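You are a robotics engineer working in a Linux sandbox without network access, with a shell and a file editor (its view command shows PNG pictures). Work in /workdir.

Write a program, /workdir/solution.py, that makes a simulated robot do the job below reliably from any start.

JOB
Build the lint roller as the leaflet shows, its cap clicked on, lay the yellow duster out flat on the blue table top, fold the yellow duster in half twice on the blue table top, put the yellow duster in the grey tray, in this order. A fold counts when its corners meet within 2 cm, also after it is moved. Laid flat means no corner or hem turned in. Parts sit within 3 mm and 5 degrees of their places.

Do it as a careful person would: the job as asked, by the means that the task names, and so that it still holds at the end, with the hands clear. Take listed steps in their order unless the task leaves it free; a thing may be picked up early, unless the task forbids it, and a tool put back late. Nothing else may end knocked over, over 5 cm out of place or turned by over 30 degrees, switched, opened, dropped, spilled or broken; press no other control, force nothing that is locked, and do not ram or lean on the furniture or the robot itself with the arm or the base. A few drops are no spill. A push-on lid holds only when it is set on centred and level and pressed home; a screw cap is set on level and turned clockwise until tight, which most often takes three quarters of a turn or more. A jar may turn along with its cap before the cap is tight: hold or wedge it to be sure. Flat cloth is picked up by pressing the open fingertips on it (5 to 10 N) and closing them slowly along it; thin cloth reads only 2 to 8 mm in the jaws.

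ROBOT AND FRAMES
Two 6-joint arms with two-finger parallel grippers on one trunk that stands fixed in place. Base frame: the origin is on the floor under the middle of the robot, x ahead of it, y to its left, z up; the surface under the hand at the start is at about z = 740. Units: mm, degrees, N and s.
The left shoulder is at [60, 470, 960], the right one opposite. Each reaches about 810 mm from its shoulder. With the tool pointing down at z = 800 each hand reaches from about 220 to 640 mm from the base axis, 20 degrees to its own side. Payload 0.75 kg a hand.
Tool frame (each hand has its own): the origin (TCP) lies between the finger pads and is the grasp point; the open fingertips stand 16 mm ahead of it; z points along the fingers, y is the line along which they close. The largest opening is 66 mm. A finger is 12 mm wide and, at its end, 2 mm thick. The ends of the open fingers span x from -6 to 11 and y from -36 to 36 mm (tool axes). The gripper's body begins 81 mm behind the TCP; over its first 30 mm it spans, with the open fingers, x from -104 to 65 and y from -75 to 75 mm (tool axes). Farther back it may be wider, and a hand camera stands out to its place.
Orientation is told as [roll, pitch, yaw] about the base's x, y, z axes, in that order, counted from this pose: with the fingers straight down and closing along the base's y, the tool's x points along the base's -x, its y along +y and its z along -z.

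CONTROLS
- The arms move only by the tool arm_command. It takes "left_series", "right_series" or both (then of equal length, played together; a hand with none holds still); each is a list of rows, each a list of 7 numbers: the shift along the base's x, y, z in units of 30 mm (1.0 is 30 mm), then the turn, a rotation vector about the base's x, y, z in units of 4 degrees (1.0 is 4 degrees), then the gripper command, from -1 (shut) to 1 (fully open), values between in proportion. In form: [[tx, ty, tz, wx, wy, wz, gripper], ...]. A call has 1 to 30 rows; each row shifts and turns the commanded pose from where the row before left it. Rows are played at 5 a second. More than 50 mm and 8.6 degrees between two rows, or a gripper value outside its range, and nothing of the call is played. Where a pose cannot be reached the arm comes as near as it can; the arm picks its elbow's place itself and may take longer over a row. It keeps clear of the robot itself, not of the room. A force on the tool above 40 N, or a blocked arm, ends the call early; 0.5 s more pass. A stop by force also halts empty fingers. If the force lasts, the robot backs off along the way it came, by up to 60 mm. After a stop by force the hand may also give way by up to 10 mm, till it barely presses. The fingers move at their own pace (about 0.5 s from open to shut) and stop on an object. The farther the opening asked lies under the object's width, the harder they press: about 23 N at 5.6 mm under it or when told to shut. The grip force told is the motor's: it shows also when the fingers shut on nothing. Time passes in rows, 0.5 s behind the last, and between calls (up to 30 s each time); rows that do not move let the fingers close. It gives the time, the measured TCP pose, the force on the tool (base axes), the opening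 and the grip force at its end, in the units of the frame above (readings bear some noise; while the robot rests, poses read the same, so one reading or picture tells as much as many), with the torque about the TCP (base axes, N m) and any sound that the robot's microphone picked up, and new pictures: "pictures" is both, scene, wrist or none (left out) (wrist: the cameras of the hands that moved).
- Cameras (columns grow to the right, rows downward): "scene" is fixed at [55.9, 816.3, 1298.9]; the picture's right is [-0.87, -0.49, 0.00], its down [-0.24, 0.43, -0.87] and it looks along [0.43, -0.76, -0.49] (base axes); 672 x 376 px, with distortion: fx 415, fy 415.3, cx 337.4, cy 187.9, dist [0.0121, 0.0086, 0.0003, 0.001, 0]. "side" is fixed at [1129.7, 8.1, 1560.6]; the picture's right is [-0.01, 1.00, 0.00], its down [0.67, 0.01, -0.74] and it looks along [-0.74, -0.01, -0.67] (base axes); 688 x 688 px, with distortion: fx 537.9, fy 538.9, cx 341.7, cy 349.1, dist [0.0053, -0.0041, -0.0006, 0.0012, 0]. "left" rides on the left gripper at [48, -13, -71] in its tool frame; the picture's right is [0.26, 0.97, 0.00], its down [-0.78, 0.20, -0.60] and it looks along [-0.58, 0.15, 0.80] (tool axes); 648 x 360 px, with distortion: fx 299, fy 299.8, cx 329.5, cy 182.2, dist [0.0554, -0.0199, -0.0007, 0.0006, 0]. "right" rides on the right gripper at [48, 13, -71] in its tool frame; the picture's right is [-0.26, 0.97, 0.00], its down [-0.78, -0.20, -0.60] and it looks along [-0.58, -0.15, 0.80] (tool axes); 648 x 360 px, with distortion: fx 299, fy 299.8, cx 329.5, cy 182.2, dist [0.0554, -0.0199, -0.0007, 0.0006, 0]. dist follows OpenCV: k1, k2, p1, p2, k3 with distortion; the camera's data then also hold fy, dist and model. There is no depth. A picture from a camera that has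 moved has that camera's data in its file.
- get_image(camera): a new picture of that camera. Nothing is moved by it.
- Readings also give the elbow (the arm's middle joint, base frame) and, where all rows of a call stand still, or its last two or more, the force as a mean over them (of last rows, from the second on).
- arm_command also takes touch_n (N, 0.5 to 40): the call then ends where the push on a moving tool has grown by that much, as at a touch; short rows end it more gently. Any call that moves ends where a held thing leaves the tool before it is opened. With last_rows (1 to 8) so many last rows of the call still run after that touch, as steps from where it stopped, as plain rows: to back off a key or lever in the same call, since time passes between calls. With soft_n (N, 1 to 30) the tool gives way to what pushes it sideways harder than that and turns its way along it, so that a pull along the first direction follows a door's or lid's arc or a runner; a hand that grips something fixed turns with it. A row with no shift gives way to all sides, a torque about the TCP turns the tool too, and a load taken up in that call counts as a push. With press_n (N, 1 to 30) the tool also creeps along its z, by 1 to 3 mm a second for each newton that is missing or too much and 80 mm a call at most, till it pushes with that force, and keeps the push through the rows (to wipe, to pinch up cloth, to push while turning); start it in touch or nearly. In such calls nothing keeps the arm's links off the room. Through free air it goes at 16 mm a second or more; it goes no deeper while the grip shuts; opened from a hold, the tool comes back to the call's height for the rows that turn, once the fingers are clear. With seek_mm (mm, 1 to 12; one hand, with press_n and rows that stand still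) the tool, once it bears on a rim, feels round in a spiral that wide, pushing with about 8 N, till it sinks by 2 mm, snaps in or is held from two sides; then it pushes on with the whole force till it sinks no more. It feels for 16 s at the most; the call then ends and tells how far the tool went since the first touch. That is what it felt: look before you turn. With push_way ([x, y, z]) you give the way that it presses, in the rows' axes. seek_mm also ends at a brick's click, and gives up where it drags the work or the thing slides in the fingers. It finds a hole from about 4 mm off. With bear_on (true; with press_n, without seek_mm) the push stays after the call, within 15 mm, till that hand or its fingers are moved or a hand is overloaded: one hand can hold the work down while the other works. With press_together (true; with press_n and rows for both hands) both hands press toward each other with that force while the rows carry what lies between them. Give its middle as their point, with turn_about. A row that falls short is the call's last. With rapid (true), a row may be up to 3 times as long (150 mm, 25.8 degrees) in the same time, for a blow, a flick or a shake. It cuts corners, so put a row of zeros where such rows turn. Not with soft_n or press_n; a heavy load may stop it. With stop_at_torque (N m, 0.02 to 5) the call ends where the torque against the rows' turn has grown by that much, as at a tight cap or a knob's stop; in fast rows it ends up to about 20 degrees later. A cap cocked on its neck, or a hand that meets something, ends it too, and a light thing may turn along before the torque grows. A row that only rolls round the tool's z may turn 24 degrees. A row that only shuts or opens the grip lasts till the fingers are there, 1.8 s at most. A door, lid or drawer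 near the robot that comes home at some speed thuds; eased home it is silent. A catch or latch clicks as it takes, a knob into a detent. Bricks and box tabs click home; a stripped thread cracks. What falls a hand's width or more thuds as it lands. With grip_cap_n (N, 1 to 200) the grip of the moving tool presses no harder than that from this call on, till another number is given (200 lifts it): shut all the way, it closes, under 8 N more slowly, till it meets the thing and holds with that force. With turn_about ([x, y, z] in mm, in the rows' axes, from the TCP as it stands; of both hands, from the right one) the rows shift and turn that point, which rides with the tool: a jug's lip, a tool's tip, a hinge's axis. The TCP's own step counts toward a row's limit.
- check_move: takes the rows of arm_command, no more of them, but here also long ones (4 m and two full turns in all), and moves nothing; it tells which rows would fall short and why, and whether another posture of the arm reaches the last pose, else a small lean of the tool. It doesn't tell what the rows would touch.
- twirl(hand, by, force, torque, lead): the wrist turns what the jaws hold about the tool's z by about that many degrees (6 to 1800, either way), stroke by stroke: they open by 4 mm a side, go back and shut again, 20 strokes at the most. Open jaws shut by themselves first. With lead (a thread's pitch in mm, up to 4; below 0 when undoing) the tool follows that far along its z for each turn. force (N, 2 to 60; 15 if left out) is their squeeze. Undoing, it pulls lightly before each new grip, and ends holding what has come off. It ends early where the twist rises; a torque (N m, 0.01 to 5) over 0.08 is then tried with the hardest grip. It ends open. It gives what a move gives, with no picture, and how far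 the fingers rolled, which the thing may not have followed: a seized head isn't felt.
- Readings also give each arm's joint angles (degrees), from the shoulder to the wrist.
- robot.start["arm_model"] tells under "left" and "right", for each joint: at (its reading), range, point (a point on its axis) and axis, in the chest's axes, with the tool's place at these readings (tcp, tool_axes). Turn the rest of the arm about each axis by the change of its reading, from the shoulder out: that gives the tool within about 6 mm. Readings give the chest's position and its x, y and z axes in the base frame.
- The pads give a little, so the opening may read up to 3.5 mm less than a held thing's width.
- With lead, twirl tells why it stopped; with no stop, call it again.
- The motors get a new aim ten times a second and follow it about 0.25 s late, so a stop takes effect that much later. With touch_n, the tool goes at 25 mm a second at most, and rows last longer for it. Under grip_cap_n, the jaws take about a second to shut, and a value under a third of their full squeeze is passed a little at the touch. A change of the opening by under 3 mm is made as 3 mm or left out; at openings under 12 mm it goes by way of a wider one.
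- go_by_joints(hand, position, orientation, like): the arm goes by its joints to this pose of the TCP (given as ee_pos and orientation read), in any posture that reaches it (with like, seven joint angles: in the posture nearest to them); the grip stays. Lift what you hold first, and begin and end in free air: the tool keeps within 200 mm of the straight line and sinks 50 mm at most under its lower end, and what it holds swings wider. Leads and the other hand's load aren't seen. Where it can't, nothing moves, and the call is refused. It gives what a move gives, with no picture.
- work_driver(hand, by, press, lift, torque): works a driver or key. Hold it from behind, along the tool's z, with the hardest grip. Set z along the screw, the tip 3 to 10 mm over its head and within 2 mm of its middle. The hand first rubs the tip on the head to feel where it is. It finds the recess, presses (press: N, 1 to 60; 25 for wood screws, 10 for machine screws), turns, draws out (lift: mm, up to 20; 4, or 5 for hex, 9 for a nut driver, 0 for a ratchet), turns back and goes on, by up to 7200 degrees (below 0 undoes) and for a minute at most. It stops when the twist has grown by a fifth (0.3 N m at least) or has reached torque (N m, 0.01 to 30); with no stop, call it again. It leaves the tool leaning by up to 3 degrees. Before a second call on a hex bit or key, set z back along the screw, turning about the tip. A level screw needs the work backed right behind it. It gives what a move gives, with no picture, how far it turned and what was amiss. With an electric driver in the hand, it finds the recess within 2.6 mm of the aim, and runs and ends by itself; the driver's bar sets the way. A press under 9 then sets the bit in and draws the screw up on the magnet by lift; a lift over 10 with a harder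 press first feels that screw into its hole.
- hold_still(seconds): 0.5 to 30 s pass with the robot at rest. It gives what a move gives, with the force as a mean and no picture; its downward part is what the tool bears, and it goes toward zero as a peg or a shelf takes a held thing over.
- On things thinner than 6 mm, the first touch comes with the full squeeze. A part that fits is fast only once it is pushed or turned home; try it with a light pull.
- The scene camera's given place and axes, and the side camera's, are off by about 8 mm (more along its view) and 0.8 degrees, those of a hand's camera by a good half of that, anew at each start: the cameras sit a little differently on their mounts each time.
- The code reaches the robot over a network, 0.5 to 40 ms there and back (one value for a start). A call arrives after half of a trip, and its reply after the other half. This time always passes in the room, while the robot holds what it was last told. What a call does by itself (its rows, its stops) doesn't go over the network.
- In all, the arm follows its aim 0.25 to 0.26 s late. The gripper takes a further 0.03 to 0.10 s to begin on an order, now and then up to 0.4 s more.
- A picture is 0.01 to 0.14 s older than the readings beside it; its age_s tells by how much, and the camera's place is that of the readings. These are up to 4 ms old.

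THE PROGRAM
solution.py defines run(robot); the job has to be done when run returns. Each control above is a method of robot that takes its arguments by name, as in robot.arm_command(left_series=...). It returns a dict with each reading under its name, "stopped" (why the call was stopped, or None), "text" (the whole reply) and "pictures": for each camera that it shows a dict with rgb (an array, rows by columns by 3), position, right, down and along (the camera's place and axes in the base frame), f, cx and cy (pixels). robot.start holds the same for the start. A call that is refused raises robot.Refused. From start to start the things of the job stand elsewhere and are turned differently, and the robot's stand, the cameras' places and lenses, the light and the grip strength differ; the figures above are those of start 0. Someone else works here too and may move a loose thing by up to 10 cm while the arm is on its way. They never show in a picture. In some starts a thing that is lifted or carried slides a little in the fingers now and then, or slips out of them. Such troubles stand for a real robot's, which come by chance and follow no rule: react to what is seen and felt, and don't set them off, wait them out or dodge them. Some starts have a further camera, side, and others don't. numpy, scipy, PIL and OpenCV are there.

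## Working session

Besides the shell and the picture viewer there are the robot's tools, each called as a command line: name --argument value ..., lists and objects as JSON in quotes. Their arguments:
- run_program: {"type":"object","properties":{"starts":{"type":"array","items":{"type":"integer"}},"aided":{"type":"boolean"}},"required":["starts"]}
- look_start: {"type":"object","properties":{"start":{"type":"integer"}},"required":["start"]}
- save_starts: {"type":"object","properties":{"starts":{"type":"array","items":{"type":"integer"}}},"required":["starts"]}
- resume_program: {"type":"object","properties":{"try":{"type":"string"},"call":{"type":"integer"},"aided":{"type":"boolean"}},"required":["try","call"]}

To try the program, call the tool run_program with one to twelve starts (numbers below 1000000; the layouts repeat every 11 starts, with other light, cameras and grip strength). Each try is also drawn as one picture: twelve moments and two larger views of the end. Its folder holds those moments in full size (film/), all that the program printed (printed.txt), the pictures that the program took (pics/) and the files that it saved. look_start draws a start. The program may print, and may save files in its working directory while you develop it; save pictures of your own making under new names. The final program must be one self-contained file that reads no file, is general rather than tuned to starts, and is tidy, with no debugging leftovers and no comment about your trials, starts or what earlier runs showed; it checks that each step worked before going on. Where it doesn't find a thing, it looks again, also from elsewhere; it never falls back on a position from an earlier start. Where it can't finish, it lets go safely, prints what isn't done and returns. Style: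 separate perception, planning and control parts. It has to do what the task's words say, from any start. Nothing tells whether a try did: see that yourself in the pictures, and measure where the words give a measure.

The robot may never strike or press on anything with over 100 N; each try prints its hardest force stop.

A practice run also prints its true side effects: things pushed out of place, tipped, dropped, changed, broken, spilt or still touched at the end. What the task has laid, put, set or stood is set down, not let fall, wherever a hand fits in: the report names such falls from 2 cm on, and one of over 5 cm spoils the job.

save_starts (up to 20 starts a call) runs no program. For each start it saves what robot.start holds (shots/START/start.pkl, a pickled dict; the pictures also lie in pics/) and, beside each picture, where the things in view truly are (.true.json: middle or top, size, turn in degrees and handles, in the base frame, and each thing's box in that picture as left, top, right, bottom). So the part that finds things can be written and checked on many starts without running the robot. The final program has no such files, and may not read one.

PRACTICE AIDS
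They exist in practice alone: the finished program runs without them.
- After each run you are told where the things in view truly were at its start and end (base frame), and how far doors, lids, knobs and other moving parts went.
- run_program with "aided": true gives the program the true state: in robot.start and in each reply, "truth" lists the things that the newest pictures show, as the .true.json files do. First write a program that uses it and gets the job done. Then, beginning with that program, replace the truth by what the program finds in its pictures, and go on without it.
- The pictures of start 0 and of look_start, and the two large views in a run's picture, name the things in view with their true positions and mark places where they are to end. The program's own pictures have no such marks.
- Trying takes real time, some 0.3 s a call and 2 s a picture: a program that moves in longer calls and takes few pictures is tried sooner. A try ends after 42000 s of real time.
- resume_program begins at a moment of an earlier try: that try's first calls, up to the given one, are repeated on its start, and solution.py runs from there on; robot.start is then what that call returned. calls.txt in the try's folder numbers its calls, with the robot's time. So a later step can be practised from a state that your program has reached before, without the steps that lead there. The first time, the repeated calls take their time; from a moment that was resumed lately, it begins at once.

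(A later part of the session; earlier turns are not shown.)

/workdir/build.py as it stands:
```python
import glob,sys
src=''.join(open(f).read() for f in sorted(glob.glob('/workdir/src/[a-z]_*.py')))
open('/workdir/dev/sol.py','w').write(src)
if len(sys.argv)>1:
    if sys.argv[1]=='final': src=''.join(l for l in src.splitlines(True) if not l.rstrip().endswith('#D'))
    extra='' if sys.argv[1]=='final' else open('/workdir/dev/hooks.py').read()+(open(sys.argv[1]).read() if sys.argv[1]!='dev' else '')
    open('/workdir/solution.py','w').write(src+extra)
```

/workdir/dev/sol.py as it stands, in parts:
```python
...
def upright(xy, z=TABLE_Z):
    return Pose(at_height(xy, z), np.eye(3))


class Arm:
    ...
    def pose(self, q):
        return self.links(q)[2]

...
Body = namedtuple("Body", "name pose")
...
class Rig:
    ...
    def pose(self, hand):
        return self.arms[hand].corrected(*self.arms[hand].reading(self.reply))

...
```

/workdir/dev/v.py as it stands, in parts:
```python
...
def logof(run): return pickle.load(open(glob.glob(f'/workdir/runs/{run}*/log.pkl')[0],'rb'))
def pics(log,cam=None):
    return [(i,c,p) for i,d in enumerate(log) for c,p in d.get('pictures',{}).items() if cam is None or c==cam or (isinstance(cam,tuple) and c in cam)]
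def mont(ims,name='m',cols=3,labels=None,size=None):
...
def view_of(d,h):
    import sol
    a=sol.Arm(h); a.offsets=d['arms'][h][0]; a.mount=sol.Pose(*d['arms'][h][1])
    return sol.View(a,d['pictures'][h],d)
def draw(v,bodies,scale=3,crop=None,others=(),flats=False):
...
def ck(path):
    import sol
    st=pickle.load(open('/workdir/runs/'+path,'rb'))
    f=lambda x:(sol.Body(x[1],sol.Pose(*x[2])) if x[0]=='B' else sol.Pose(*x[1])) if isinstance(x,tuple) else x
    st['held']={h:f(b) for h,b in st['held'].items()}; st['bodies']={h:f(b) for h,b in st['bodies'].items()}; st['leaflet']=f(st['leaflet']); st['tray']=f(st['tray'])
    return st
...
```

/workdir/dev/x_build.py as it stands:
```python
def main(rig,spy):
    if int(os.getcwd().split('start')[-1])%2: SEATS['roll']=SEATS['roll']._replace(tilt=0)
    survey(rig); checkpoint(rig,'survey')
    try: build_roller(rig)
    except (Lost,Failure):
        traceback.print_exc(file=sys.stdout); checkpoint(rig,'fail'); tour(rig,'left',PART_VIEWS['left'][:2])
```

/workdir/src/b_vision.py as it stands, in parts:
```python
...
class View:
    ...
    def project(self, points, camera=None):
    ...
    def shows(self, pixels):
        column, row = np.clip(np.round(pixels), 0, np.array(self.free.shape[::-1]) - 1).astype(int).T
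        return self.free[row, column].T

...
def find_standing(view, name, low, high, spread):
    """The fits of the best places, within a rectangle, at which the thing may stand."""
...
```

```bash
cd /workdir && cat src/h_roller.py
```

```text
# ======================================================================================
# The job: the lint roller
# ======================================================================================

BUILDER, WATCHER = "left", "right"


class Lost(Exception):
    """What a hand held has left its fingers."""


def find_again(rig, names):
    """Look round until each of the loose parts is seen at its known place or found elsewhere."""
    bodies, views, missing = rig.scene.bodies, [], set(names)
    for pose in PART_VIEWS[BUILDER][4:] + PART_VIEWS[BUILDER][:4] + SECOND_VIEWS:
        views += tour(rig, BUILDER, [pose])
        missing -= {name for name in missing if name in bodies and still_there(bodies, views[-1], name)}
        for name in sorted(missing) if len(views) >= 3 else ():
            pairs = find_parts(views, name, *PARTS_AREA)
            if len(pairs) >= 2:
                old=bodies.get(name) #D
                bodies[name] = Body(name, upright(np.median([face_centre(fit.body) for _, fit in pairs], 0)))
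                missing.remove(name)
                note('found',name,bodies[name].pose.p,len(pairs),old and old.pose.p) #D
        if not missing:
            return
    raise Failure("can't find the " + " and the ".join(sorted(missing)) + " standing on the table")


def reach_for(rig, name):
    """Bring the open fingers before a part, as seen from there. Returns the pose that holds it."""
    scene = rig.scene
    for _ in range(5):
        rating, grasp = plan_grasp(scene, rig.arms[BUILDER], scene.bodies[name])
        note('grasp',name,round(rating),round(heading(grasp.R[:,2])),rig.arms[BUILDER].joints(grasp)) #D
        if rating < -3:
            raise Failure(f"there is no room to take the {name}")
        rig.travel(BUILDER, backed_off(grasp), opening=OPEN)
        body = sight(scene.bodies, rig.look(BUILDER), name)
        if body is None:
            find_again(rig, [name])
            continue
        moved = body.pose.p - scene.bodies[name].pose.p
        scene.bodies[name] = body
        if norm(moved) < 7:
            return grasp.shifted(moved)
    raise Failure(f"the {name} doesn't stay in view")


def pick(rig, name):
    """Take a part off the table. Returns whether it is in the fingers."""
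    hold = HOLDS[name]
    grasp = reach_for(rig, name)
    for left in (45, 25, 12, 5, 0):
        rig.move(BUILDER, backed_off(grasp, left), pace=15, rest=0)
    rig.settle(BUILDER, grasp, 1.5, 4)
    rig.grip(BUILDER, (min(hold.width + 12, OPEN), hold.width - 8), rest=5, grip_cap_n=hold.squeeze)
    rig.grip(BUILDER, SHUT)
    note('width',rig.width(BUILDER),rig.reply['left_finger_force'],rig.pose(BUILDER).p-grasp.p) #D
    if abs(rig.width(BUILDER) - hold.width) > 5:
        let_go(rig)
        return False
    tool = rig.pose(BUILDER)
    in_hand = tool.inverse() @ Pose(rig.scene.bodies.pop(name).pose.p, rot([0, 0, heading(tool.R[:, 1]) - 90]))
    rig.held[BUILDER] = Body(name, in_hand.shifted([0, -in_hand.to_world(hold.height * UP)[1], 0]))
    rig.shift(BUILDER, 25 * UP, pace=8, rest=0)
    return True


def let_go(rig):
    rig.grip(BUILDER, (rig.width(BUILDER), min(rig.width(BUILDER) + 18, OPEN)), rest=3, grip_cap_n=200)
    rig.held[BUILDER] = None
    rig.move(BUILDER, backed_off(rig.pose(BUILDER)), pace=15, opening=OPEN)


def check_stand(scene, view, trust, carried=()):
    """Bring the handle's pose up to date; it has a little play in its holder."""
    handle = Body("handle", scene.bodies["stand"].pose)
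    spread = trust * np.array([1, 1, 0.6, 0.15, 0.15, 1])
    fit = fit_body(view, handle, spread, 6, [*others_than(scene.bodies, "stand"), *carried], pivot=150)
    note('stand',round(fit.quality,2),len(fit.match.points),LAST[:5]) #D
    if fit.quality > 0.6 and len(fit.match.points) >= 40:
        shift = fit.body.pose.to_world(200 * UP) - handle.pose.to_world(200 * UP)
        for name, body in scene.bodies.items():
            if norm((body.pose.p - handle.pose.p)[:2]) < 10:
                scene.bodies[name] = Body(name, body.pose.shifted(shift))


class Fitting:
    """Lowers the held part along the stand's axis onto its seat, while the other hand's camera watches."""

    # Where to aim, along and across the fingers, when the part doesn't go in at once.
    AIMS = [(0, 0), (0, 0), (0, 1.5), (0, -1.5), (1.5, 0), (-1.5, 0), (0, 3), (0, -3), (0, 0)]

    def __init__(self, rig):
        self.rig, self.scene = rig, rig.scene
        self.name = rig.held[BUILDER].name
        self.seat, self.hold = SEATS[self.name], HOLDS[self.name]
        _, self.azimuth = plan_placing(self.scene, rig.arms[BUILDER], rig.held[BUILDER])
        self.level = rot([0, 0, self.azimuth])
        self.aim = np.zeros(3)
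        self.lag = 0.0
        self.trace=[]; note('placing',round(_),round(self.azimuth)) #D

    def part(self):
        if abs(self.rig.width(BUILDER) - self.hold.width) > 6:
            raise Lost
        return Body(self.name, self.rig.pose(BUILDER) @ self.rig.held[BUILDER].pose)

    def foot(self):
        """Where the part's foot is on the stand: along the fingers, across them and up."""
        return (self.part().pose.p - self.scene.bodies["stand"].pose.p) @ self.level

    def goal(self, height, tilt=0.0):
        place = on_stand(self.scene, height).shifted(self.level @ self.aim)
        return carrying(self.rig.held[BUILDER], Pose(place.p, rot(tilt * self.level[:, 1])), self.azimuth)

    def note_part(self, pose):
        self.rig.held[BUILDER] = Body(self.name, self.rig.pose(BUILDER).inverse() @ pose)

    def look_along(self, trust):
        """See the part and the stand by the hand's own camera, which tells best what lies across the fingers."""
        view = self.rig.look(BUILDER)
        fit = fit_held(view, self.part(), (0.4, 1.5, 0.6, 2, 1, 1), others_than(self.scene.bodies))
        note('along',round(fit.quality,2),self.part().pose.step_to(fit.body.pose),self.rig.width(BUILDER)) #D
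        if fit.quality > 0.5:
            self.note_part(fit.body.pose)
        if trust:
            check_stand(self.scene, view, trust, [self.part()])

    def look_across(self, held=True):
        """See by the other hand's camera how the part stands to its guide. Returns the part's foot, or None."""
        view, bodies = self.rig.look(WATCHER), self.scene.bodies
        view.mask_fingers(self.rig.pose(BUILDER), self.rig.width(BUILDER))
        part = self.part() if held else bodies[self.name]
        others = {name: body for name, body in bodies.items() if name != "stand"} | {self.name: part}
        handle = Body("handle", bodies["stand"].pose)
        for guide, spread, reach in ((handle, 4, 12), (handle, 1.5, 4), (others.get(self.seat.guide), 1, 4)):
            if guide is not None:
                top = height_of(guide.name)
                fit = fit_body(view, guide, spread * np.array([1, 1, 0.6, 0.2, 0.2, 1]), reach,
                               others_than(others, guide.name), pivot=top - 30)
                note('  guide',guide.name,round(fit.quality,2),len(fit.match.points),LAST[:5]) #D
                if fit.quality > 0.55:
                    view.camera = view.camera.shifted(guide.pose.to_world(top * UP) - fit.body.pose.to_world(top * UP))
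        fit = fit_held(view, part, (2, 0.3, 2, 0.3, 2, 1), others_than(others, self.name), height_of(self.name) > 50)
        note('across',round(fit.quality,2),len(fit.match.points),part.pose.step_to(fit.body.pose)) #D
        if fit.quality < 0.7 or len(fit.match.points) < 20:
            return None
        if held:
            self.note_part(fit.body.pose)
        return (fit.body.pose.p - handle.pose.p) @ self.level

    def step(self, down, gain):
        """Go down a little, and take back a share of the error to the side."""
        before = self.foot()
        x, y, _ = before - self.aim
        self.rig.shift(BUILDER, self.level @ [-gain * x, -gain * y, -down], pace=6, rest=0)
        self.lag = max(0.0, self.lag + down - 1.1 * (before - self.foot())[2])
        self.trace.append(self.foot()) #D

    def descend(self, height, stride, patience):
        """Go down to a height. Returns False where the command gets ahead of the part by patience."""
        while self.foot()[2] > height:
            if self.lag > patience:
                return False
            self.step(np.clip(self.foot()[2] - height - 4, 2, stride), 0.3)
        return True

    def ease(self, rise=0.0):
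        self.rig.shift(BUILDER, max(self.lag + rise, 0) * UP, pace=8, rest=0)
        self.lag = 0.0

    def arrive(self):
        """Come to the stand by way of a place from which it shows beside the part."""
        aside = 0 if self.name in ("ring", "cap") else 70
        lookouts = [self.goal(self.seat.clear + HOVER).shifted(self.level @ [-100, y, 0]) for y in (aside, -aside)]
        self.rig.travel(BUILDER, max(lookouts, key=lambda pose: min(self.rig.arms[BUILDER].leeway(pose), 0)))
        self.look_along(1.5)
        self.rig.move(BUILDER, self.goal(self.seat.clear + HOVER + 8), pace=20)
        self.rig.travel(WATCHER, plan_watching(self.scene, self.rig.arms[WATCHER], self.azimuth))

    def sink_to(self, height):
        """Come down to a height in free air, and close in on the aim."""
        for _ in range(14):
            gap = self.foot()[2] - height
            if gap < 1 and norm((self.foot() - self.aim)[:2]) < 0.6:
                break
            self.step(np.clip(0.5 * gap, 0, 5), 0.7)
        self.lag = 0.0

    def line_up(self):
        """Look at the part above the stand from both sides, then bring it just over its guide."""
        for height in (HOVER + 8, HOVER):
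            self.rig.move(BUILDER, self.goal(self.seat.clear + height), pace=8, rest=0)
        self.look_along(0.8)
        self.look_across()
        for height in (HOVER - 5, HOVER - 10):
            self.rig.move(BUILDER, self.goal(self.seat.clear + height, self.seat.tilt), pace=8, rest=0)
        self.sink_to(self.seat.entry + 10)
        self.look_across()
        self.sink_to(self.seat.entry + (1.2 if self.seat.tilt else 3))

    def hook(self):
        """Draw a tilted sleeve's low rim against its guide, and set the sleeve upright about that rim."""
        self.aim[0] -= 5.5
        self.sink_to(self.seat.entry + 1.2)
        for share in (0.75, 0.5, 0.25, 0):
            self.rig.move(BUILDER, self.goal(self.seat.entry - 3 + 4 * share, share * self.seat.tilt), rest=0)
            self.trace.append(self.foot()) #D

    def enter(self):
        """Bring the part onto its guide."""
        for along, across in self.AIMS:
            self.aim = np.array([along + (3.5 if self.seat.tilt else 0), across, 0.0])
            self.line_up()
            note('lined',*self.trace); self.trace=[] #D
            if self.seat.tilt:
                self.hook()
            ok=self.descend(self.seat.entry - (6 if self.seat.guide == "handle" else 12), 2, 9); note('ENTER',self.name,ok,*self.trace); self.trace=[] #D
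            if self.descend(self.seat.entry - (6 if self.seat.guide == "handle" else 12), 2, 9):
                self.aim = np.zeros(3)
                self.look_along(0)
                self.look_across()
                if self.foot()[2] < self.seat.entry - 3 and norm(self.foot()[:2]) < 5:
                    return
            self.ease(4)
            self.rig.shift(BUILDER, (self.seat.clear + HOVER - self.foot()[2]) * UP, pace=8)
        raise Failure(f"the {self.name} doesn't go onto the handle")

    def click(self):
        """Press the cap down until it is heard to click."""
        self.rig.heard.clear()
        while self.lag < 55 and self.rig.force(BUILDER)[2] < 33:
            self.step(3, 0.7)
            if any(word in sound for sound in self.rig.heard for word in ("snap", "click")):
                return True
        return False

    def push_home(self):
        """Bring the part from its guide's top to its seat."""
        for _ in range(6):
            done = self.click() if self.name == "cap" else self.descend(self.seat.home - 4, 12, 7) or True
            note('pushed',done,round(self.lag),*self.trace[::2],self.foot()); self.trace=[] #D
            self.ease(-4)
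            self.look_along(0)
            self.look_across()
            if done and self.foot()[2] < self.seat.home + 2.5:
                return
            self.rig.move(BUILDER, self.goal(self.foot()[2] + 4), pace=4)
        raise Failure(f"the {self.name} doesn't go home")

    def run(self):
        self.arrive()
        self.enter()
        self.push_home()
        let_go(self.rig)
        seated = self.scene.bodies["stand"].pose.p + self.seat.home * UP
        self.scene.bodies[self.name] = Body(self.name, Pose(seated, self.level))
        check_stand(self.scene, self.rig.look(BUILDER), 1.5)
        foot = self.look_across(held=False)
        note('SEATED',self.name,foot,self.seat.home) #D


def build_roller(rig):
    for index, name in enumerate(PARTS):
        for attempt in range(4):
            if index or attempt:
                find_again(rig, PARTS[index:])
            if pick(rig, name):
                break
        try:
            Fitting(rig).run()
        finally:
            rig.travel(WATCHER, PARKED[WATCHER])
        checkpoint(rig,name); print({n:(t['centre'],t['tilt']) for n,t in SPY[0].truth.items() if n in ('stand',name)}) #D
```

View /workdir/start0/pics/000_side.png

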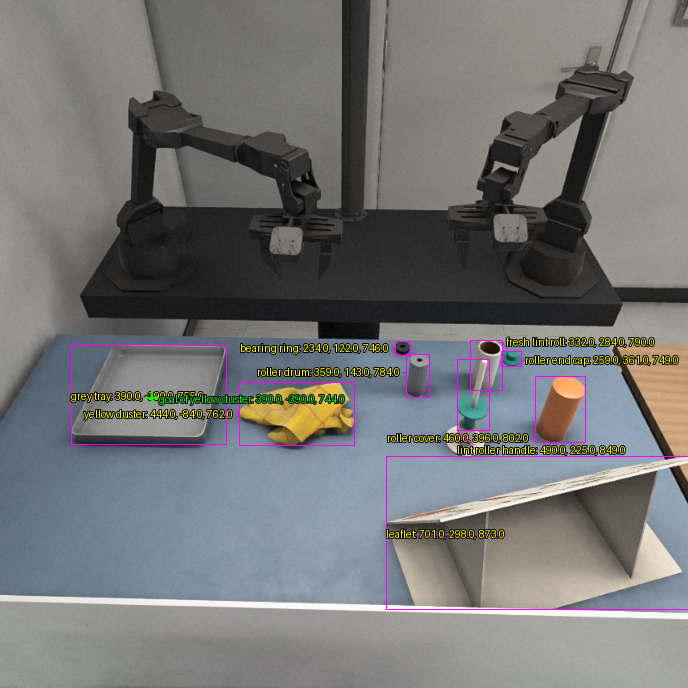

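```bash
cd /workdir && python3 build.py dev/x_build.py && python3 -c "import ast;ast.parse(open('solution.py').read())" && echo ok
```

```text
ok
```

run_program --starts '[32,33,34,35,36,37,38,39]' --aided true

```text
start 32: the program ran to its end; ended at 454 s after 347 calls; force stops 0; side effects: none; picture: runs/017_start32/film.png
truly, at the start (base frame, mm): roller drum middle [400.0, 141.0, 784.0], turned -29.0 degrees; bearing ring middle [391.0, 42.0, 746.0], turned 112.0 degrees; fresh lint roll middle [481.0, 116.0, 790.0], turned 69.0 degrees; roller cover middle [302.0, 302.0, 802.0], turned -10.0 degrees; roller end cap middle [328.0, 136.0, 749.0], turned -124.0 degrees; yellow duster middle [462.0, -98.0, 761.0], its own corners [[515.0, 9.0, 756.0], [451.0, -92.0, 741.0], [358.0, -149.0, 741.0], [531.0, -105.0, 769.0]], 19% lying open; blue table top top [560.0, -45.0, 740.0], turned -90.0 degrees; tray top [390.0, -390.0, 744.0], turned -90.0 degrees; lint roller handle middle [490.0, 225.0, 849.0], turned -90.0 degrees; grey tray middle [390.0, -390.0, 755.0], turned -90.0 degrees
truly, at the end (base frame, mm): roller drum middle [490.0, 225.0, 897.0], turned -60.0 degrees; bearing ring middle [490.0, 225.0, 847.0], turned 108.0 degrees; fresh lint roll middle [489.0, 225.0, 891.0], turned 43.0 degrees; roller cover middle [490.0, 224.0, 903.0], turned 97.0 degrees; roller end cap middle [490.0, 225.0, 951.0], turned -46.0 degrees; yellow duster middle [462.0, -98.0, 761.0], its own corners [[515.0, 9.0, 756.0], [451.0, -92.0, 741.0], [358.0, -149.0, 741.0], [531.0, -105.0, 769.0]], 19% lying open; blue table top top [560.0, -45.0, 740.0], turned -90.0 degrees; tray top [390.0, -390.0, 744.0], turned -90.0 degrees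; lint roller handle middle [490.0, 225.0, 849.0], turned -87.0 degrees; leaflet middle [692.0, 302.0, 873.0], turned -102.0 degrees; grey tray middle [390.0, -390.0, 755.0], turned -90.0 degrees

start 33: the program ran to its end; ended at 510 s after 427 calls; force stops 0; side effects: none; picture: runs/017_start33/film.png
truly, at the start (base frame, mm): roller drum middle [359.0, 143.0, 784.0], turned 127.0 degrees; bearing ring middle [234.0, 122.0, 746.0], turned 3.0 degrees; fresh lint roll middle [332.0, 284.0, 790.0], turned -126.0 degrees; roller cover middle [460.0, 396.0, 802.0], turned -13.0 degrees; roller end cap middle [259.0, 361.0, 749.0], turned 2.0 degrees; yellow duster middle [444.0, -84.0, 762.0], its own corners [[485.0, 10.0, 771.0], [437.0, -81.0, 741.0], [375.0, -159.0, 743.0], [514.0, -82.0, 759.0]], 18% lying open; blue table top top [560.0, -45.0, 740.0], turned -90.0 degrees; tray top [390.0, -390.0, 744.0], turned -90.0 degrees; lint roller handle middle [490.0, 225.0, 849.0], turned -90.0 degrees; grey tray middle [390.0, -390.0, 755.0], turned -90.0 degrees
truly, at the end (base frame, mm): roller drum middle [490.0, 225.0, 897.0], turned 108.0 degrees; bearing ring middle [490.0, 225.0, 847.0], turned 161.0 degrees; fresh lint roll middle [490.0, 224.0, 891.0], turned -45.0 degrees; roller cover middle [490.0, 224.0, 903.0], turned 50.0 degrees; yellow duster middle [444.0, -84.0, 762.0], its own corners [[485.0, 10.0, 771.0], [437.0, -81.0, 741.0], [375.0, -159.0, 743.0], [514.0, -82.0, 759.0]], 18% lying open; blue table top top [560.0, -45.0, 740.0], turned -90.0 degrees; tray top [390.0, -390.0, 744.0], turned -90.0 degrees; lint roller handle middle [490.0, 225.0, 849.0], turned -78.0 degrees; leaflet middle [701.0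, 298.0, 873.0], turned -74.0 degrees; grey tray middle [390.0, -390.0, 755.0], turned -90.0 degrees

start 34: the program ran to its end; ended at 484 s after 376 calls; force stops 0; side effects: none; picture: runs/017_start34/film.png
truly, at the start (base frame, mm): roller drum middle [360.0, 122.0, 784.0], turned -81.0 degrees; bearing ring middle [511.0, 365.0, 746.0], turned 53.0 degrees; fresh lint roll middle [301.0, 260.0, 790.0], turned 88.0 degrees; roller cover middle [377.0, 196.0, 802.0], turned 178.0 degrees; roller end cap middle [418.0, 327.0, 749.0], turned 86.0 degrees; yellow duster middle [536.0, -24.0, 763.0], its own corners [[595.0, 71.0, 746.0], [526.0, -4.0, 741.0], [431.0, -62.0, 741.0], [600.0, -45.0, 761.0]], 18% lying open; blue table top top [610.0, 5.0, 740.0], turned -90.0 degrees; tray top [440.0, -340.0, 744.0], turned -90.0 degrees; lint roller handle middle [540.0, 275.0, 849.0], turned -90.0 degrees; grey tray middle [440.0, -340.0, 755.0], turned -90.0 degrees; leaflet middle [752.0, 322.0, 873.0], turned -79.0 degrees
truly, at the end (base frame, mm): roller drum middle [540.0, 275.0, 897.0], turned -130.0 degrees; bearing ring middle [540.0, 275.0, 847.0], turned 131.0 degrees; fresh lint roll middle [539.0, 275.0, 891.0], turned 174.0 degrees; roller cover middle [539.0, 274.0, 903.0], turned -69.0 degrees; yellow duster middle [536.0, -24.0, 763.0], its own corners [[595.0, 71.0, 746.0], [526.0, -4.0, 741.0], [431.0, -62.0, 741.0], [600.0, -45.0, 761.0]], 18% lying open; blue table top top [610.0, 5.0, 740.0], turned -90.0 degrees; tray top [440.0, -340.0, 744.0], turned -90.0 degrees; lint roller handle middle [540.0, 275.0, 849.0], turned -90.0 degrees; leaflet middle [752.0, 322.0, 873.0], turned -79.0 degrees; grey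 tray middle [440.0, -340.0, 755.0], turned -90.0 degrees

start 35: the program ran to its end; ended at 481 s after 391 calls; force stops 0; side effects: none; picture: runs/017_start35/film.png
truly, at the start (base frame, mm): roller drum middle [417.0, 47.0, 784.0], turned 107.0 degrees; bearing ring middle [592.0, 145.0, 746.0], turned -58.0 degrees; fresh lint roll middle [532.0, 341.0, 790.0], turned 6.0 degrees; roller cover middle [389.0, 171.0, 802.0], turned 59.0 degrees; roller end cap middle [491.0, 131.0, 749.0], turned -148.0 degrees; yellow duster middle [489.0, -119.0, 763.0], its own corners [[559.0, -13.0, 761.0], [481.0, -103.0, 741.0], [383.0, -135.0, 741.0], [559.0, -143.0, 760.0]], 20% lying open; blue table top top [610.0, -45.0, 740.0], turned -90.0 degrees; tray top [440.0, -390.0, 744.0], turned -90.0 degrees; lint roller handle middle [540.0, 225.0, 849.0], turned -90.0 degrees
truly, at the end (base frame, mm): roller drum middle [540.0, 225.0, 897.0], turned 145.0 degrees; bearing ring middle [540.0, 225.0, 847.0], turned -82.0 degrees; fresh lint roll middle [539.0, 225.0, 891.0], turned 42.0 degrees; roller cover middle [540.0, 225.0, 903.0], turned 118.0 degrees; roller end cap middle [540.0, 225.0, 951.0], turned -162.0 degrees; yellow duster middle [489.0, -119.0, 763.0], its own corners [[559.0, -13.0, 761.0], [481.0, -103.0, 741.0], [383.0, -135.0, 741.0], [559.0, -143.0, 760.0]], 20% lying open; blue table top top [610.0, -45.0, 740.0], turned -90.0 degrees; tray top [440.0, -390.0, 744.0], turned -90.0 degrees; lint roller handle middle [540.0, 225.0, 849.0], turned -90.0 degrees; leaflet middle [735.0, 359.0, 873.0], turned -92.0 degrees; grey tray middle [440.0, -390.0, 755.0], turned -90.0 degrees

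start 36: the program ran to its end; ended at 214 s after 119 calls; force stops 0; side effects: none; picture: runs/017_start36/film.png
truly, at the start (base frame, mm): roller drum middle [322.0, 169.0, 784.0], turned -48.0 degrees; bearing ring middle [306.0, 338.0, 746.0], turned -147.0 degrees; fresh lint roll middle [402.0, 222.0, 790.0], turned 15.0 degrees; roller cover middle [610.0, 371.0, 802.0], turned -35.0 degrees; roller end cap middle [212.0, 192.0, 749.0], turned 137.0 degrees; yellow duster middle [517.0, -117.0, 762.0], its own corners [[605.0, -31.0, 768.0], [506.0, -91.0, 741.0], [398.0, -151.0, 741.0], [585.0, -128.0, 768.0]], 20% lying open; blue table top top [560.0, -45.0, 740.0], turned -90.0 degrees; tray top [390.0, -390.0, 744.0], turned -90.0 degrees; lint roller handle middle [490.0, 225.0, 849.0], turned -90.0 degrees; grey tray middle [390.0, -390.0, 755.0], turned -90.0 degrees
truly, at the end (base frame, mm): roller drum middle [322.0, 169.0, 784.0], turned -48.0 degrees; bearing ring middle [490.0, 224.0, 847.0], turned -31.0 degrees; fresh lint roll middle [402.0, 222.0, 790.0], turned 15.0 degrees; roller cover middle [610.0, 371.0, 802.0], turned -35.0 degrees; roller end cap middle [212.0, 192.0, 749.0], turned 137.0 degrees; yellow duster middle [517.0, -117.0, 762.0], its own corners [[605.0, -31.0, 768.0], [506.0, -91.0, 741.0], [398.0, -151.0, 741.0], [585.0, -128.0, 768.0]], 20% lying open; blue table top top [560.0, -45.0, 740.0], turned -90.0 degrees; tray top [390.0, -390.0, 744.0], turned -90.0 degrees; lint roller handle middle [490.0, 225.0, 849.0], turned -90.0 degrees; grey tray middle [390.0, -390.0, 755.0], turned -90.0 degrees

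start 37: the program ran to its end; ended at 436 s after 332 calls; force stops 0; side effects: none; picture: runs/017_start37/film.png
truly, at the start (base frame, mm): roller drum middle [251.0, 101.0, 784.0], turned -35.0 degrees; bearing ring middle [523.0, 111.0, 746.0], turned -113.0 degrees; fresh lint roll middle [421.0, 366.0, 790.0], turned -69.0 degrees; roller cover middle [262.0, 370.0, 802.0], turned 33.0 degrees; roller end cap middle [434.0, 210.0, 749.0], turned 3.0 degrees; yellow duster middle [494.0, -39.0, 763.0], its own corners [[543.0, 60.0, 745.0], [477.0, -35.0, 741.0], [392.0, -90.0, 742.0], [566.0, -65.0, 742.0]], 18% lying open; blue table top top [560.0, 5.0, 740.0], turned -90.0 degrees; tray top [390.0, -340.0, 744.0], turned -90.0 degrees; lint roller handle middle [490.0, 275.0, 849.0], turned -90.0 degrees; leaflet middle [713.0, 274.0, 873.0], turned -107.0 degrees
truly, at the end (base frame, mm): roller drum middle [490.0, 275.0, 897.0], turned 67.0 degrees; bearing ring middle [490.0, 275.0, 847.0], turned -106.0 degrees; fresh lint roll middle [490.0, 274.0, 891.0], turned -15.0 degrees; roller cover middle [491.0, 273.0, 903.0], turned 157.0 degrees; roller end cap middle [490.0, 275.0, 951.0], turned -15.0 degrees; yellow duster middle [494.0, -39.0, 763.0], its own corners [[543.0, 60.0, 745.0], [477.0, -35.0, 741.0], [392.0, -90.0, 742.0], [566.0, -65.0, 742.0]], 19% lying open; blue table top top [560.0, 5.0, 740.0], turned -90.0 degrees; tray top [390.0, -340.0, 744.0], turned -90.0 degrees; lint roller handle middle [490.0, 275.0, 849.0], turned -92.0 degrees; leaflet middle [713.0, 274.0, 873.0], turned -107.0 degrees; grey tray middle [390.0, -340.0, 755.0], turned -90.0 degrees

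start 38: the program ran to its end; ended at 455 s after 345 calls; force stops 0; side effects: none; picture: runs/017_start38/film.png
truly, at the start (base frame, mm): roller drum middle [413.0, 390.0, 784.0], turned 163.0 degrees; bearing ring middle [302.0, 156.0, 746.0], turned 130.0 degrees; fresh lint roll middle [336.0, 308.0, 790.0], turned -88.0 degrees; roller cover middle [456.0, 469.0, 802.0], turned -41.0 degrees; roller end cap middle [225.0, 356.0, 749.0], turned 158.0 degrees; yellow duster middle [383.0, -14.0, 761.0], its own corners [[452.0, 73.0, 748.0], [373.0, -22.0, 741.0], [281.0, -45.0, 742.0], [448.0, -35.0, 749.0]], 18% lying open; blue table top top [510.0, 5.0, 740.0], turned -90.0 degrees; tray top [340.0, -340.0, 744.0], turned -90.0 degrees; lint roller handle middle [440.0, 275.0, 849.0], turned -90.0 degrees; leaflet middle [637.0, 366.0, 873.0], turned -99.0 degrees; grey tray middle [340.0, -340.0, 755.0], turned -90.0 degrees
truly, at the end (base frame, mm): roller drum middle [440.0, 274.0, 897.0], turned 131.0 degrees; bearing ring middle [440.0, 274.0, 847.0], turned -50.0 degrees; fresh lint roll middle [439.0, 274.0, 891.0], turned 5.0 degrees; roller cover middle [440.0, 274.0, 903.0], turned 15.0 degrees; roller end cap middle [440.0, 274.0, 951.0], turned -59.0 degrees; yellow duster middle [383.0, -14.0, 761.0], its own corners [[452.0, 73.0, 748.0], [373.0, -22.0, 741.0], [281.0, -45.0, 742.0], [448.0, -35.0, 749.0]], 18% lying open; blue table top top [510.0, 5.0, 740.0], turned -90.0 degrees; tray top [340.0, -340.0, 744.0], turned -90.0 degrees; lint roller handle middle [440.0, 274.0, 849.0], turned -78.0 degrees; leaflet middle [637.0, 366.0, 873.0], turned -99.0 degrees; grey tray middle [340.0, -340.0, 755.0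], turned -90.0 degrees

start 39: the program ran to its end; ended at 616 s after 506 calls; force stops 0; side effects: none; picture: runs/017_start39/film.png
truly, at the start (base frame, mm): roller drum middle [306.0, 225.0, 784.0], turned -10.0 degrees; bearing ring middle [315.0, 154.0, 746.0], turned 12.0 degrees; fresh lint roll middle [294.0, 307.0, 790.0], turned 143.0 degrees; roller cover middle [383.0, 344.0, 802.0], turned 117.0 degrees; roller end cap middle [458.0, 108.0, 749.0], turned -11.0 degrees; yellow duster middle [422.0, -101.0, 760.0], its own corners [[473.0, -1.0, 754.0], [415.0, -100.0, 741.0], [336.0, -178.0, 741.0], [451.0, -89.0, 790.0]], 18% lying open; blue table top top [510.0, -45.0, 740.0], turned -90.0 degrees; tray top [340.0, -390.0, 744.0], turned -90.0 degrees; lint roller handle middle [440.0, 225.0, 849.0], turned -90.0 degrees; leaflet middle [651.0, 322.0, 873.0], turned -74.0 degrees
truly, at the end (base frame, mm): roller drum middle [440.0, 225.0, 897.0], turned -90.0 degrees; bearing ring middle [440.0, 225.0, 847.0], turned -41.0 degrees; fresh lint roll middle [439.0, 225.0, 891.0], turned 42.0 degrees; roller cover middle [439.0, 223.0, 903.0], turned 75.0 degrees; roller end cap middle [440.0, 225.0, 951.0], turned -48.0 degrees; yellow duster middle [422.0, -101.0, 760.0], its own corners [[473.0, -1.0, 754.0], [415.0, -100.0, 741.0], [336.0, -178.0, 741.0], [451.0, -89.0, 790.0]], 18% lying open; blue table top top [510.0, -45.0, 740.0], turned -90.0 degrees; tray top [340.0, -390.0, 744.0], turned -90.0 degrees; lint roller handle middle [440.0, 225.0, 849.0], turned -91.0 degrees; leaflet middle [651.0, 322.0, 873.0], turned -74.0 degrees; grey tray middle [340.0, -390.0, 755.0], turned -90.0 degrees
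```

```bash
cd /workdir && for s in 32 33 34 35 37 38 39; do echo == $s; grep -E "ENTER|SEATED|Trace|Failure|found" runs/017_start$s/out.txt | cut -c1-70 | awk '{printf "%s | ", $4" "$5" "$6" "$7" "$8" "$9}'; echo; done; tail -42 runs/017_start36/out.txt | cut -c1-260
```

```text
== 32
ENTER ring True [ 0.4 0.7 | SEATED ring [ 0.4 -0. 101.1] | ENTER drum True [ -0.6 0.1 | SEATED drum [ 0.1 -0.1 113.8] | ENTER roll True [ -0.5 0.4 | SEATED roll [ -0.3 0.1 101. | ENTER cap True [ 0.6 -0.9 | SEATED cap [ -0.4 0. 202.7] | ENTER cover True [ -0.9 0.4 | SEATED cover [ 0. -0.3 101.1] | 
== 33
ENTER ring True [ 0.1 1.4 | SEATED ring [ 0.8 0. 101.2] | ENTER drum True [ -0.5 -0.4 | SEATED drum [ 0.1 0.1 113.5] | ENTER roll False [ -0.2 -0.4 | ENTER roll True [ -0.5 1.1 | SEATED roll [ -0.5 0.1 101.7] | ENTER cap True [ -0.3 -0.2 | SEATED cap [ -0.3 0. 202.6] | ENTER cover False [ -0.7 1.3 | ENTER cover True [ 1. 0.3 | SEATED cover [ 0.2 -0.1 101. | 
== 34
ENTER ring True [ 0.3 0.5 | SEATED ring [ -0.1 0. 101.2] | ENTER drum True [ -0.7 0.7 | SEATED drum [ 0. -0. 114.1] | ENTER roll True [ 0.1 -0.7 | SEATED roll [ -0.8 0.1 101.7] | found cap [411.1 328.9 740. ] | ENTER cap True [ -0.7 0.1 | SEATED cap [ -0.2 0. 202.7] | ENTER cover True [ -0.1 0.5 | SEATED cover [ -0.5 -0.1 100.6] | 
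== 35
ENTER ring True [ 0.1 0.5 | SEATED ring [ -0.1 0. 101.6] | ENTER drum True [ 0. 0.6 | SEATED drum [ -0.5 -0. 114. | ENTER roll True [ 0.2 0.3 | SEATED roll [ -0.4 0.1 102. | ENTER cap False [ -0.6 1. | ENTER cap True [ -0.3 0.3 | SEATED cap [ 0.3 0. 203.1] | ENTER cover True [ 0. 0.2 | SEATED cover [ -0.3 0.2 100.6] | 
== 37
ENTER ring True [ 0.4 -0.1 | SEATED ring [ -0.2 0. 101.6] | ENTER drum True [ 0.4 0.4 | SEATED drum [ 0.1 -0.1 113.9] | ENTER roll True [ -0.2 1. | SEATED roll [ 0. 0.3 101.1] | ENTER cap True [ -0.6 0.7 | SEATED cap [ 0.1 0. 203.1] | ENTER cover True [ 0.1 0.1 | SEATED cover [ 0.1 -0.4 100.7] | 
== 38
ENTER ring True [ 0.2 -1. | SEATED ring [ 0.4 0. 101. | ENTER drum True [ -0.3 -0.1 | SEATED drum [ -0. -0.1 113.8] | ENTER roll True [ 0.7 0.8 | SEATED roll [ -1.1 0.3 100.6] | ENTER cap True [ -0.3 0.2 | SEATED cap [ -0.2 0. 203. | ENTER cover True [ -0.2 0.3 | SEATED cover [ -0.1 -0.3 101. | 
== 39
ENTER ring True [ 0.9 -0.7 | SEATED ring [ 0.9 -0. 100.9] | ENTER drum True [ 0.7 -0.5 | SEATED drum [ 0.9 -0. 113.5] | ENTER roll True [ -0.6 1.4 | ENTER roll False [ -0.4 1.2 | ENTER roll False [ -0.9 2.1 | ENTER roll False [ -0.2 -1.8 | ENTER roll True [ 1.1 -0.2 | SEATED roll [ 0.1 0.2 101.7] | ENTER cap True [ 0.6 0.2 | SEATED cap [ -0.2 0. 202.9] | ENTER cover True [ 0.2 0.6 | ENTER cover True [ 0.4 -0.1 | SEATED cover [ -0.7 -0.4 100.6] | 
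[34] t=77 rt=104 sight ring 0.87 122 [ 3.  -1.1  0.4]
[41] t=85 rt=110 width 31.0 32.9 [-0.5 -0.7 -0.1]
[42] t=86 rt=111 placing 28 0
[44] t=94 rt=119 along 0.7 [ 0.2  0.1  0.2  0.6 -0.8 -0. ] 31.0
[44] t=94 rt=119 stand 0.73 111 [ 1.1  0.1  1.2 -0.   0.1]
[49] t=102 rt=127 along 0.69 [ 0.1  0.  -0.1 -0.  -0.  -0. ] 31.0
[49] t=102 rt=128 stand 0.69 29 [-0.6 -0.2 -0.2  0.  -0. ]
[50] t=103 rt=129   guide handle 0.91 208 [-3.3  2.1 -1.3  0.4  0. ]
[50] t=103 rt=129   guide handle 0.91 208 [-0.   0.5 -0.   0.2  0. ]
[50] t=103 rt=129 across 0.97 30 [ 1.2 -0.   1.  -0.   0.1  0. ]
[57] t=109 rt=134   guide handle 0.91 208 [-3.4  1.9 -1.3  0.3  0. ]
[57] t=109 rt=134   guide handle 0.91 208 [-0.   0.4 -0.   0.1  0. ]
[57] t=109 rt=134 across 1.0 27 [-0.2  0.  -0.3  0.   0.2 -0. ]
[60] t=111 rt=136 lined [  0.9  -0.3 225.3] [  0.9   2.4 221.8] [  1.7   0.9 224.6] [  0.   -0.6 223.5] [ -1.7   0.9 218.6] [  0.4  -0.2 219.5] [ -0.2  -0.2 216.6]
[66] t=115 rt=141 ENTER ring True [ -0.5   0.2 214.7] [ -0.1   0.4 212.6] [ -0.7   0.2 211.5] [ -0.1  -0.1 209.5] [ -0.1   0.2 207.9] [ -0.3   0.4 206.3]
[67] t=116 rt=143 along 0.65 [-0.2  0.1 -1.2  0.1 -0.4 -0. ] 31.0
[68] t=118 rt=145   guide handle 0.91 191 [-3.6  2.4 -0.9  0.1 -0.1]
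[68] t=118 rt=145   guide handle 0.91 191 [ 0.1  0.2 -0.1  0.  -0.1]
[68] t=118 rt=145 across 0.83 24 [ 0.2  0.   0.9 -0.   0.3  0. ]
[81] t=131 rt=158 pushed True 8 [  0.6   0.6 193.7] [ -0.1   1.5 170.8] [ -0.8  -1.5 145.1] [ -0.5  -1.  121.1] [  0.6  -0.2 101.6] [  1.8  -0.3 101.9] [  2.4  -0.3 101.8] [  2.4  -0.3 101.8]
[83] t=132 rt=162 along 0.36 [-0.3  0.  -0.8 -0.   0.2  0. ] 31.0
[84] t=134 rt=164   guide handle 0.84 132 [-4.9  1.3 -0.9  0.2 -0.6]
[84] t=134 rt=164   guide handle 0.84 134 [ 0.5  0.4 -0.   0.1 -0.5]
[84] t=134 rt=164 across 0.0 8 [0. 0. 0. 0. 0. 0.]
[87] t=138 rt=168 stand 0.76 201 [ 0.4 -1.   0.1  0.1 -0.1]
[88] t=138 rt=169   guide handle 0.84 185 [-3.6 -0.   0.2  0.4 -0.1]
[88] t=138 rt=169   guide handle 0.85 185 [ 0.   0.3  0.1  0.1 -0. ]
[88] t=138 rt=169 across 0.81 71 [ 0.1  0.  -0.4  0.   0.1 -0. ]
[88] t=138 rt=169 SEATED ring [  0.1   0.  100.8] 101.2
[89] t=143 rt=172 checkpoint ring
{'ring': ([490.0, 224.0, 847.0], 0), 'stand': ([490.0, 225.0, 849.0], 0)}
Traceback (most recent call last):
  File "solution.py", line 1368, in main
    try: build_roller(rig)
         ~~~~~~~~~~~~^^^^^
  File "solution.py", line 1309, in build_roller
    find_again(rig, PARTS[index:])
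    ~~~~~~~~~~^^^^^^^^^^^^^^^^^^^^
  File "solution.py", line 1067, in find_again
    raise Failure("can't find the " + " and the ".join(sorted(missing)) + " standing on the table")
<run_path>.Failure: can't find the cap standing on the table
[115] t=207 rt=229 checkpoint fail
```

```bash
cd /workdir && head -12 runs/017_start36/out.txt | cut -c1-200; cat > dev/t18.py <<'E'
import sys; sys.path.insert(0,'/workdir/dev')
from v import *; import sol
log=logof('017_start36'); st=ck('017_start36/ck_survey.pkl'); print({n:b.pose.p for n,b in st['bodies'].items()})
cap=sol.Body('cap',sol.upright((212,192)))
ims=[];lab=[]
for i,c,p in pics(log,('left','right')):
    d=log[i]
    if 'arms' not in d or not ('survey' in d['tag'] or 'find_again' in d['tag']): continue
    d=dict(d); d['arms']=log[-1]['arms']
    v=view_of(d,c); u=v.project(cap.pose.p+[0,0,5])
    if not(0<u[0]<648 and 0<u[1]<360): continue
    f=sol.find_standing(v,'cap',*sol.PARTS_AREA,(4,4,3,1.5,1.5,1))
    print(i,c,d['tag'][-30:],u,v.shows(u[None]),[(round(x.quality,2),x.body.pose.p.round()) for x in f])
    im=draw(v,[cap],2); x,y=(648-u[0])*2,(360-u[1])*2
    ims.append(cv2.getRectSubPix(np.ascontiguousarray(im),(240,200),(x,y))); lab.append(i)
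mont(ims,cols=5,labels=lab)
E
python3 dev/t18.py
```

```text
[32] t=55 rt=91 checkpoint survey
[32] t=55 rt=92 grasp ring 23 -117 [   5.1   27.2  131.3   47.6   47.7 -152.5]
[34] t=77 rt=104 sight ring 0.87 122 [ 3.  -1.1  0.4]
[41] t=85 rt=110 width 31.0 32.9 [-0.5 -0.7 -0.1]
[42] t=86 rt=111 placing 28 0
[44] t=94 rt=119 along 0.7 [ 0.2  0.1  0.2  0.6 -0.8 -0. ] 31.0
[44] t=94 rt=119 stand 0.73 111 [ 1.1  0.1  1.2 -0.   0.1]
[49] t=102 rt=127 along 0.69 [ 0.1  0.  -0.1 -0.  -0.  -0. ] 31.0
[49] t=102 rt=128 stand 0.69 29 [-0.6 -0.2 -0.2  0.  -0. ]
[50] t=103 rt=129   guide handle 0.91 208 [-3.3  2.1 -1.3  0.4  0. ]
[50] t=103 rt=129   guide handle 0.91 208 [-0.   0.5 -0.   0.2  0. ]
[50] t=103 rt=129 across 0.97 30 [ 1.2 -0.   1.  -0.   0.1  0. ]
{'stand': array([489.1, 220.4, 740. ]), 'ring': array([305.1, 335.4, 740. ]), 'drum': array([319.9, 165.3, 740. ]), 'roll': array([400.9, 218.4, 740. ]), 'cap': array([210. , 189.6, 740. ]), 'cover': array([611.1, 366.1, 740. ])}
14 left main/survey/tour/look/play [465.5  27.2] [ True] [(0.52, array([210., 189., 742.])), (np.float32(0.06), array([520., 295., 740.])), (np.float32(0.03), array([560., 260., 740.]))]
18 left main/survey/tour/look/play [112.   10.3] [ True] [(0.11, array([216., 189., 741.])), (np.float32(0.07), array([542., 189., 740.])), (np.float32(0.07), array([559., 174., 740.]))]
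20 left main/survey/tour/look/play [175.8 153.1] [False] [(np.float32(0.08), array([484., 140., 740.])), (np.float32(0.06), array([542., 131., 741.])), (np.float32(0.06), array([490., 121., 739.]))]
25 right main/survey/tour/look/play [475.4  51.3] [ True] [(0.67, array([210., 188., 742.])), (np.float32(0.22), array([519., 269., 741.])), (np.float32(0.1), array([530., 341., 739.]))]
27 right main/survey/tour/look/play [478.9  87.7] [False] [(np.float32(0.2), array([506., 280., 741.])), (np.float32(0.11), array([501., 367., 739.])), (np.float32(0.09), array([552., 341., 739.]))]
29 right main/survey/tour/look/play [403.5 174.6] [ True] [(0.67, array([211., 188., 742.])), (np.float32(0.14), array([540., 345., 741.])), (np.float32(0.07), array([550., 361., 738.]))]
95 left ller/find_again/tour/look/play [159.5 153.8] [False] [(np.float32(0.13), array([503., 171., 740.])), (np.float32(0.13), array([485., 139., 739.])), (np.float32(0.07), array([539., 149., 740.]))]
105 left ller/find_again/tour/look/play [470.5  26.8] [ True] [(0.51, array([210., 189., 742.])), (np.float32(0.06), array([505., 284., 740.]))]
111 left ller/find_again/tour/look/play [230.6 181.6] [ True] [(0.47, array([210., 189., 741.])), (np.float32(0.03), array([231., 189., 740.]))]
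113 left ller/find_again/tour/look/play [403.  100.9] [ True] [(0.51, array([210., 189., 741.]))]
```

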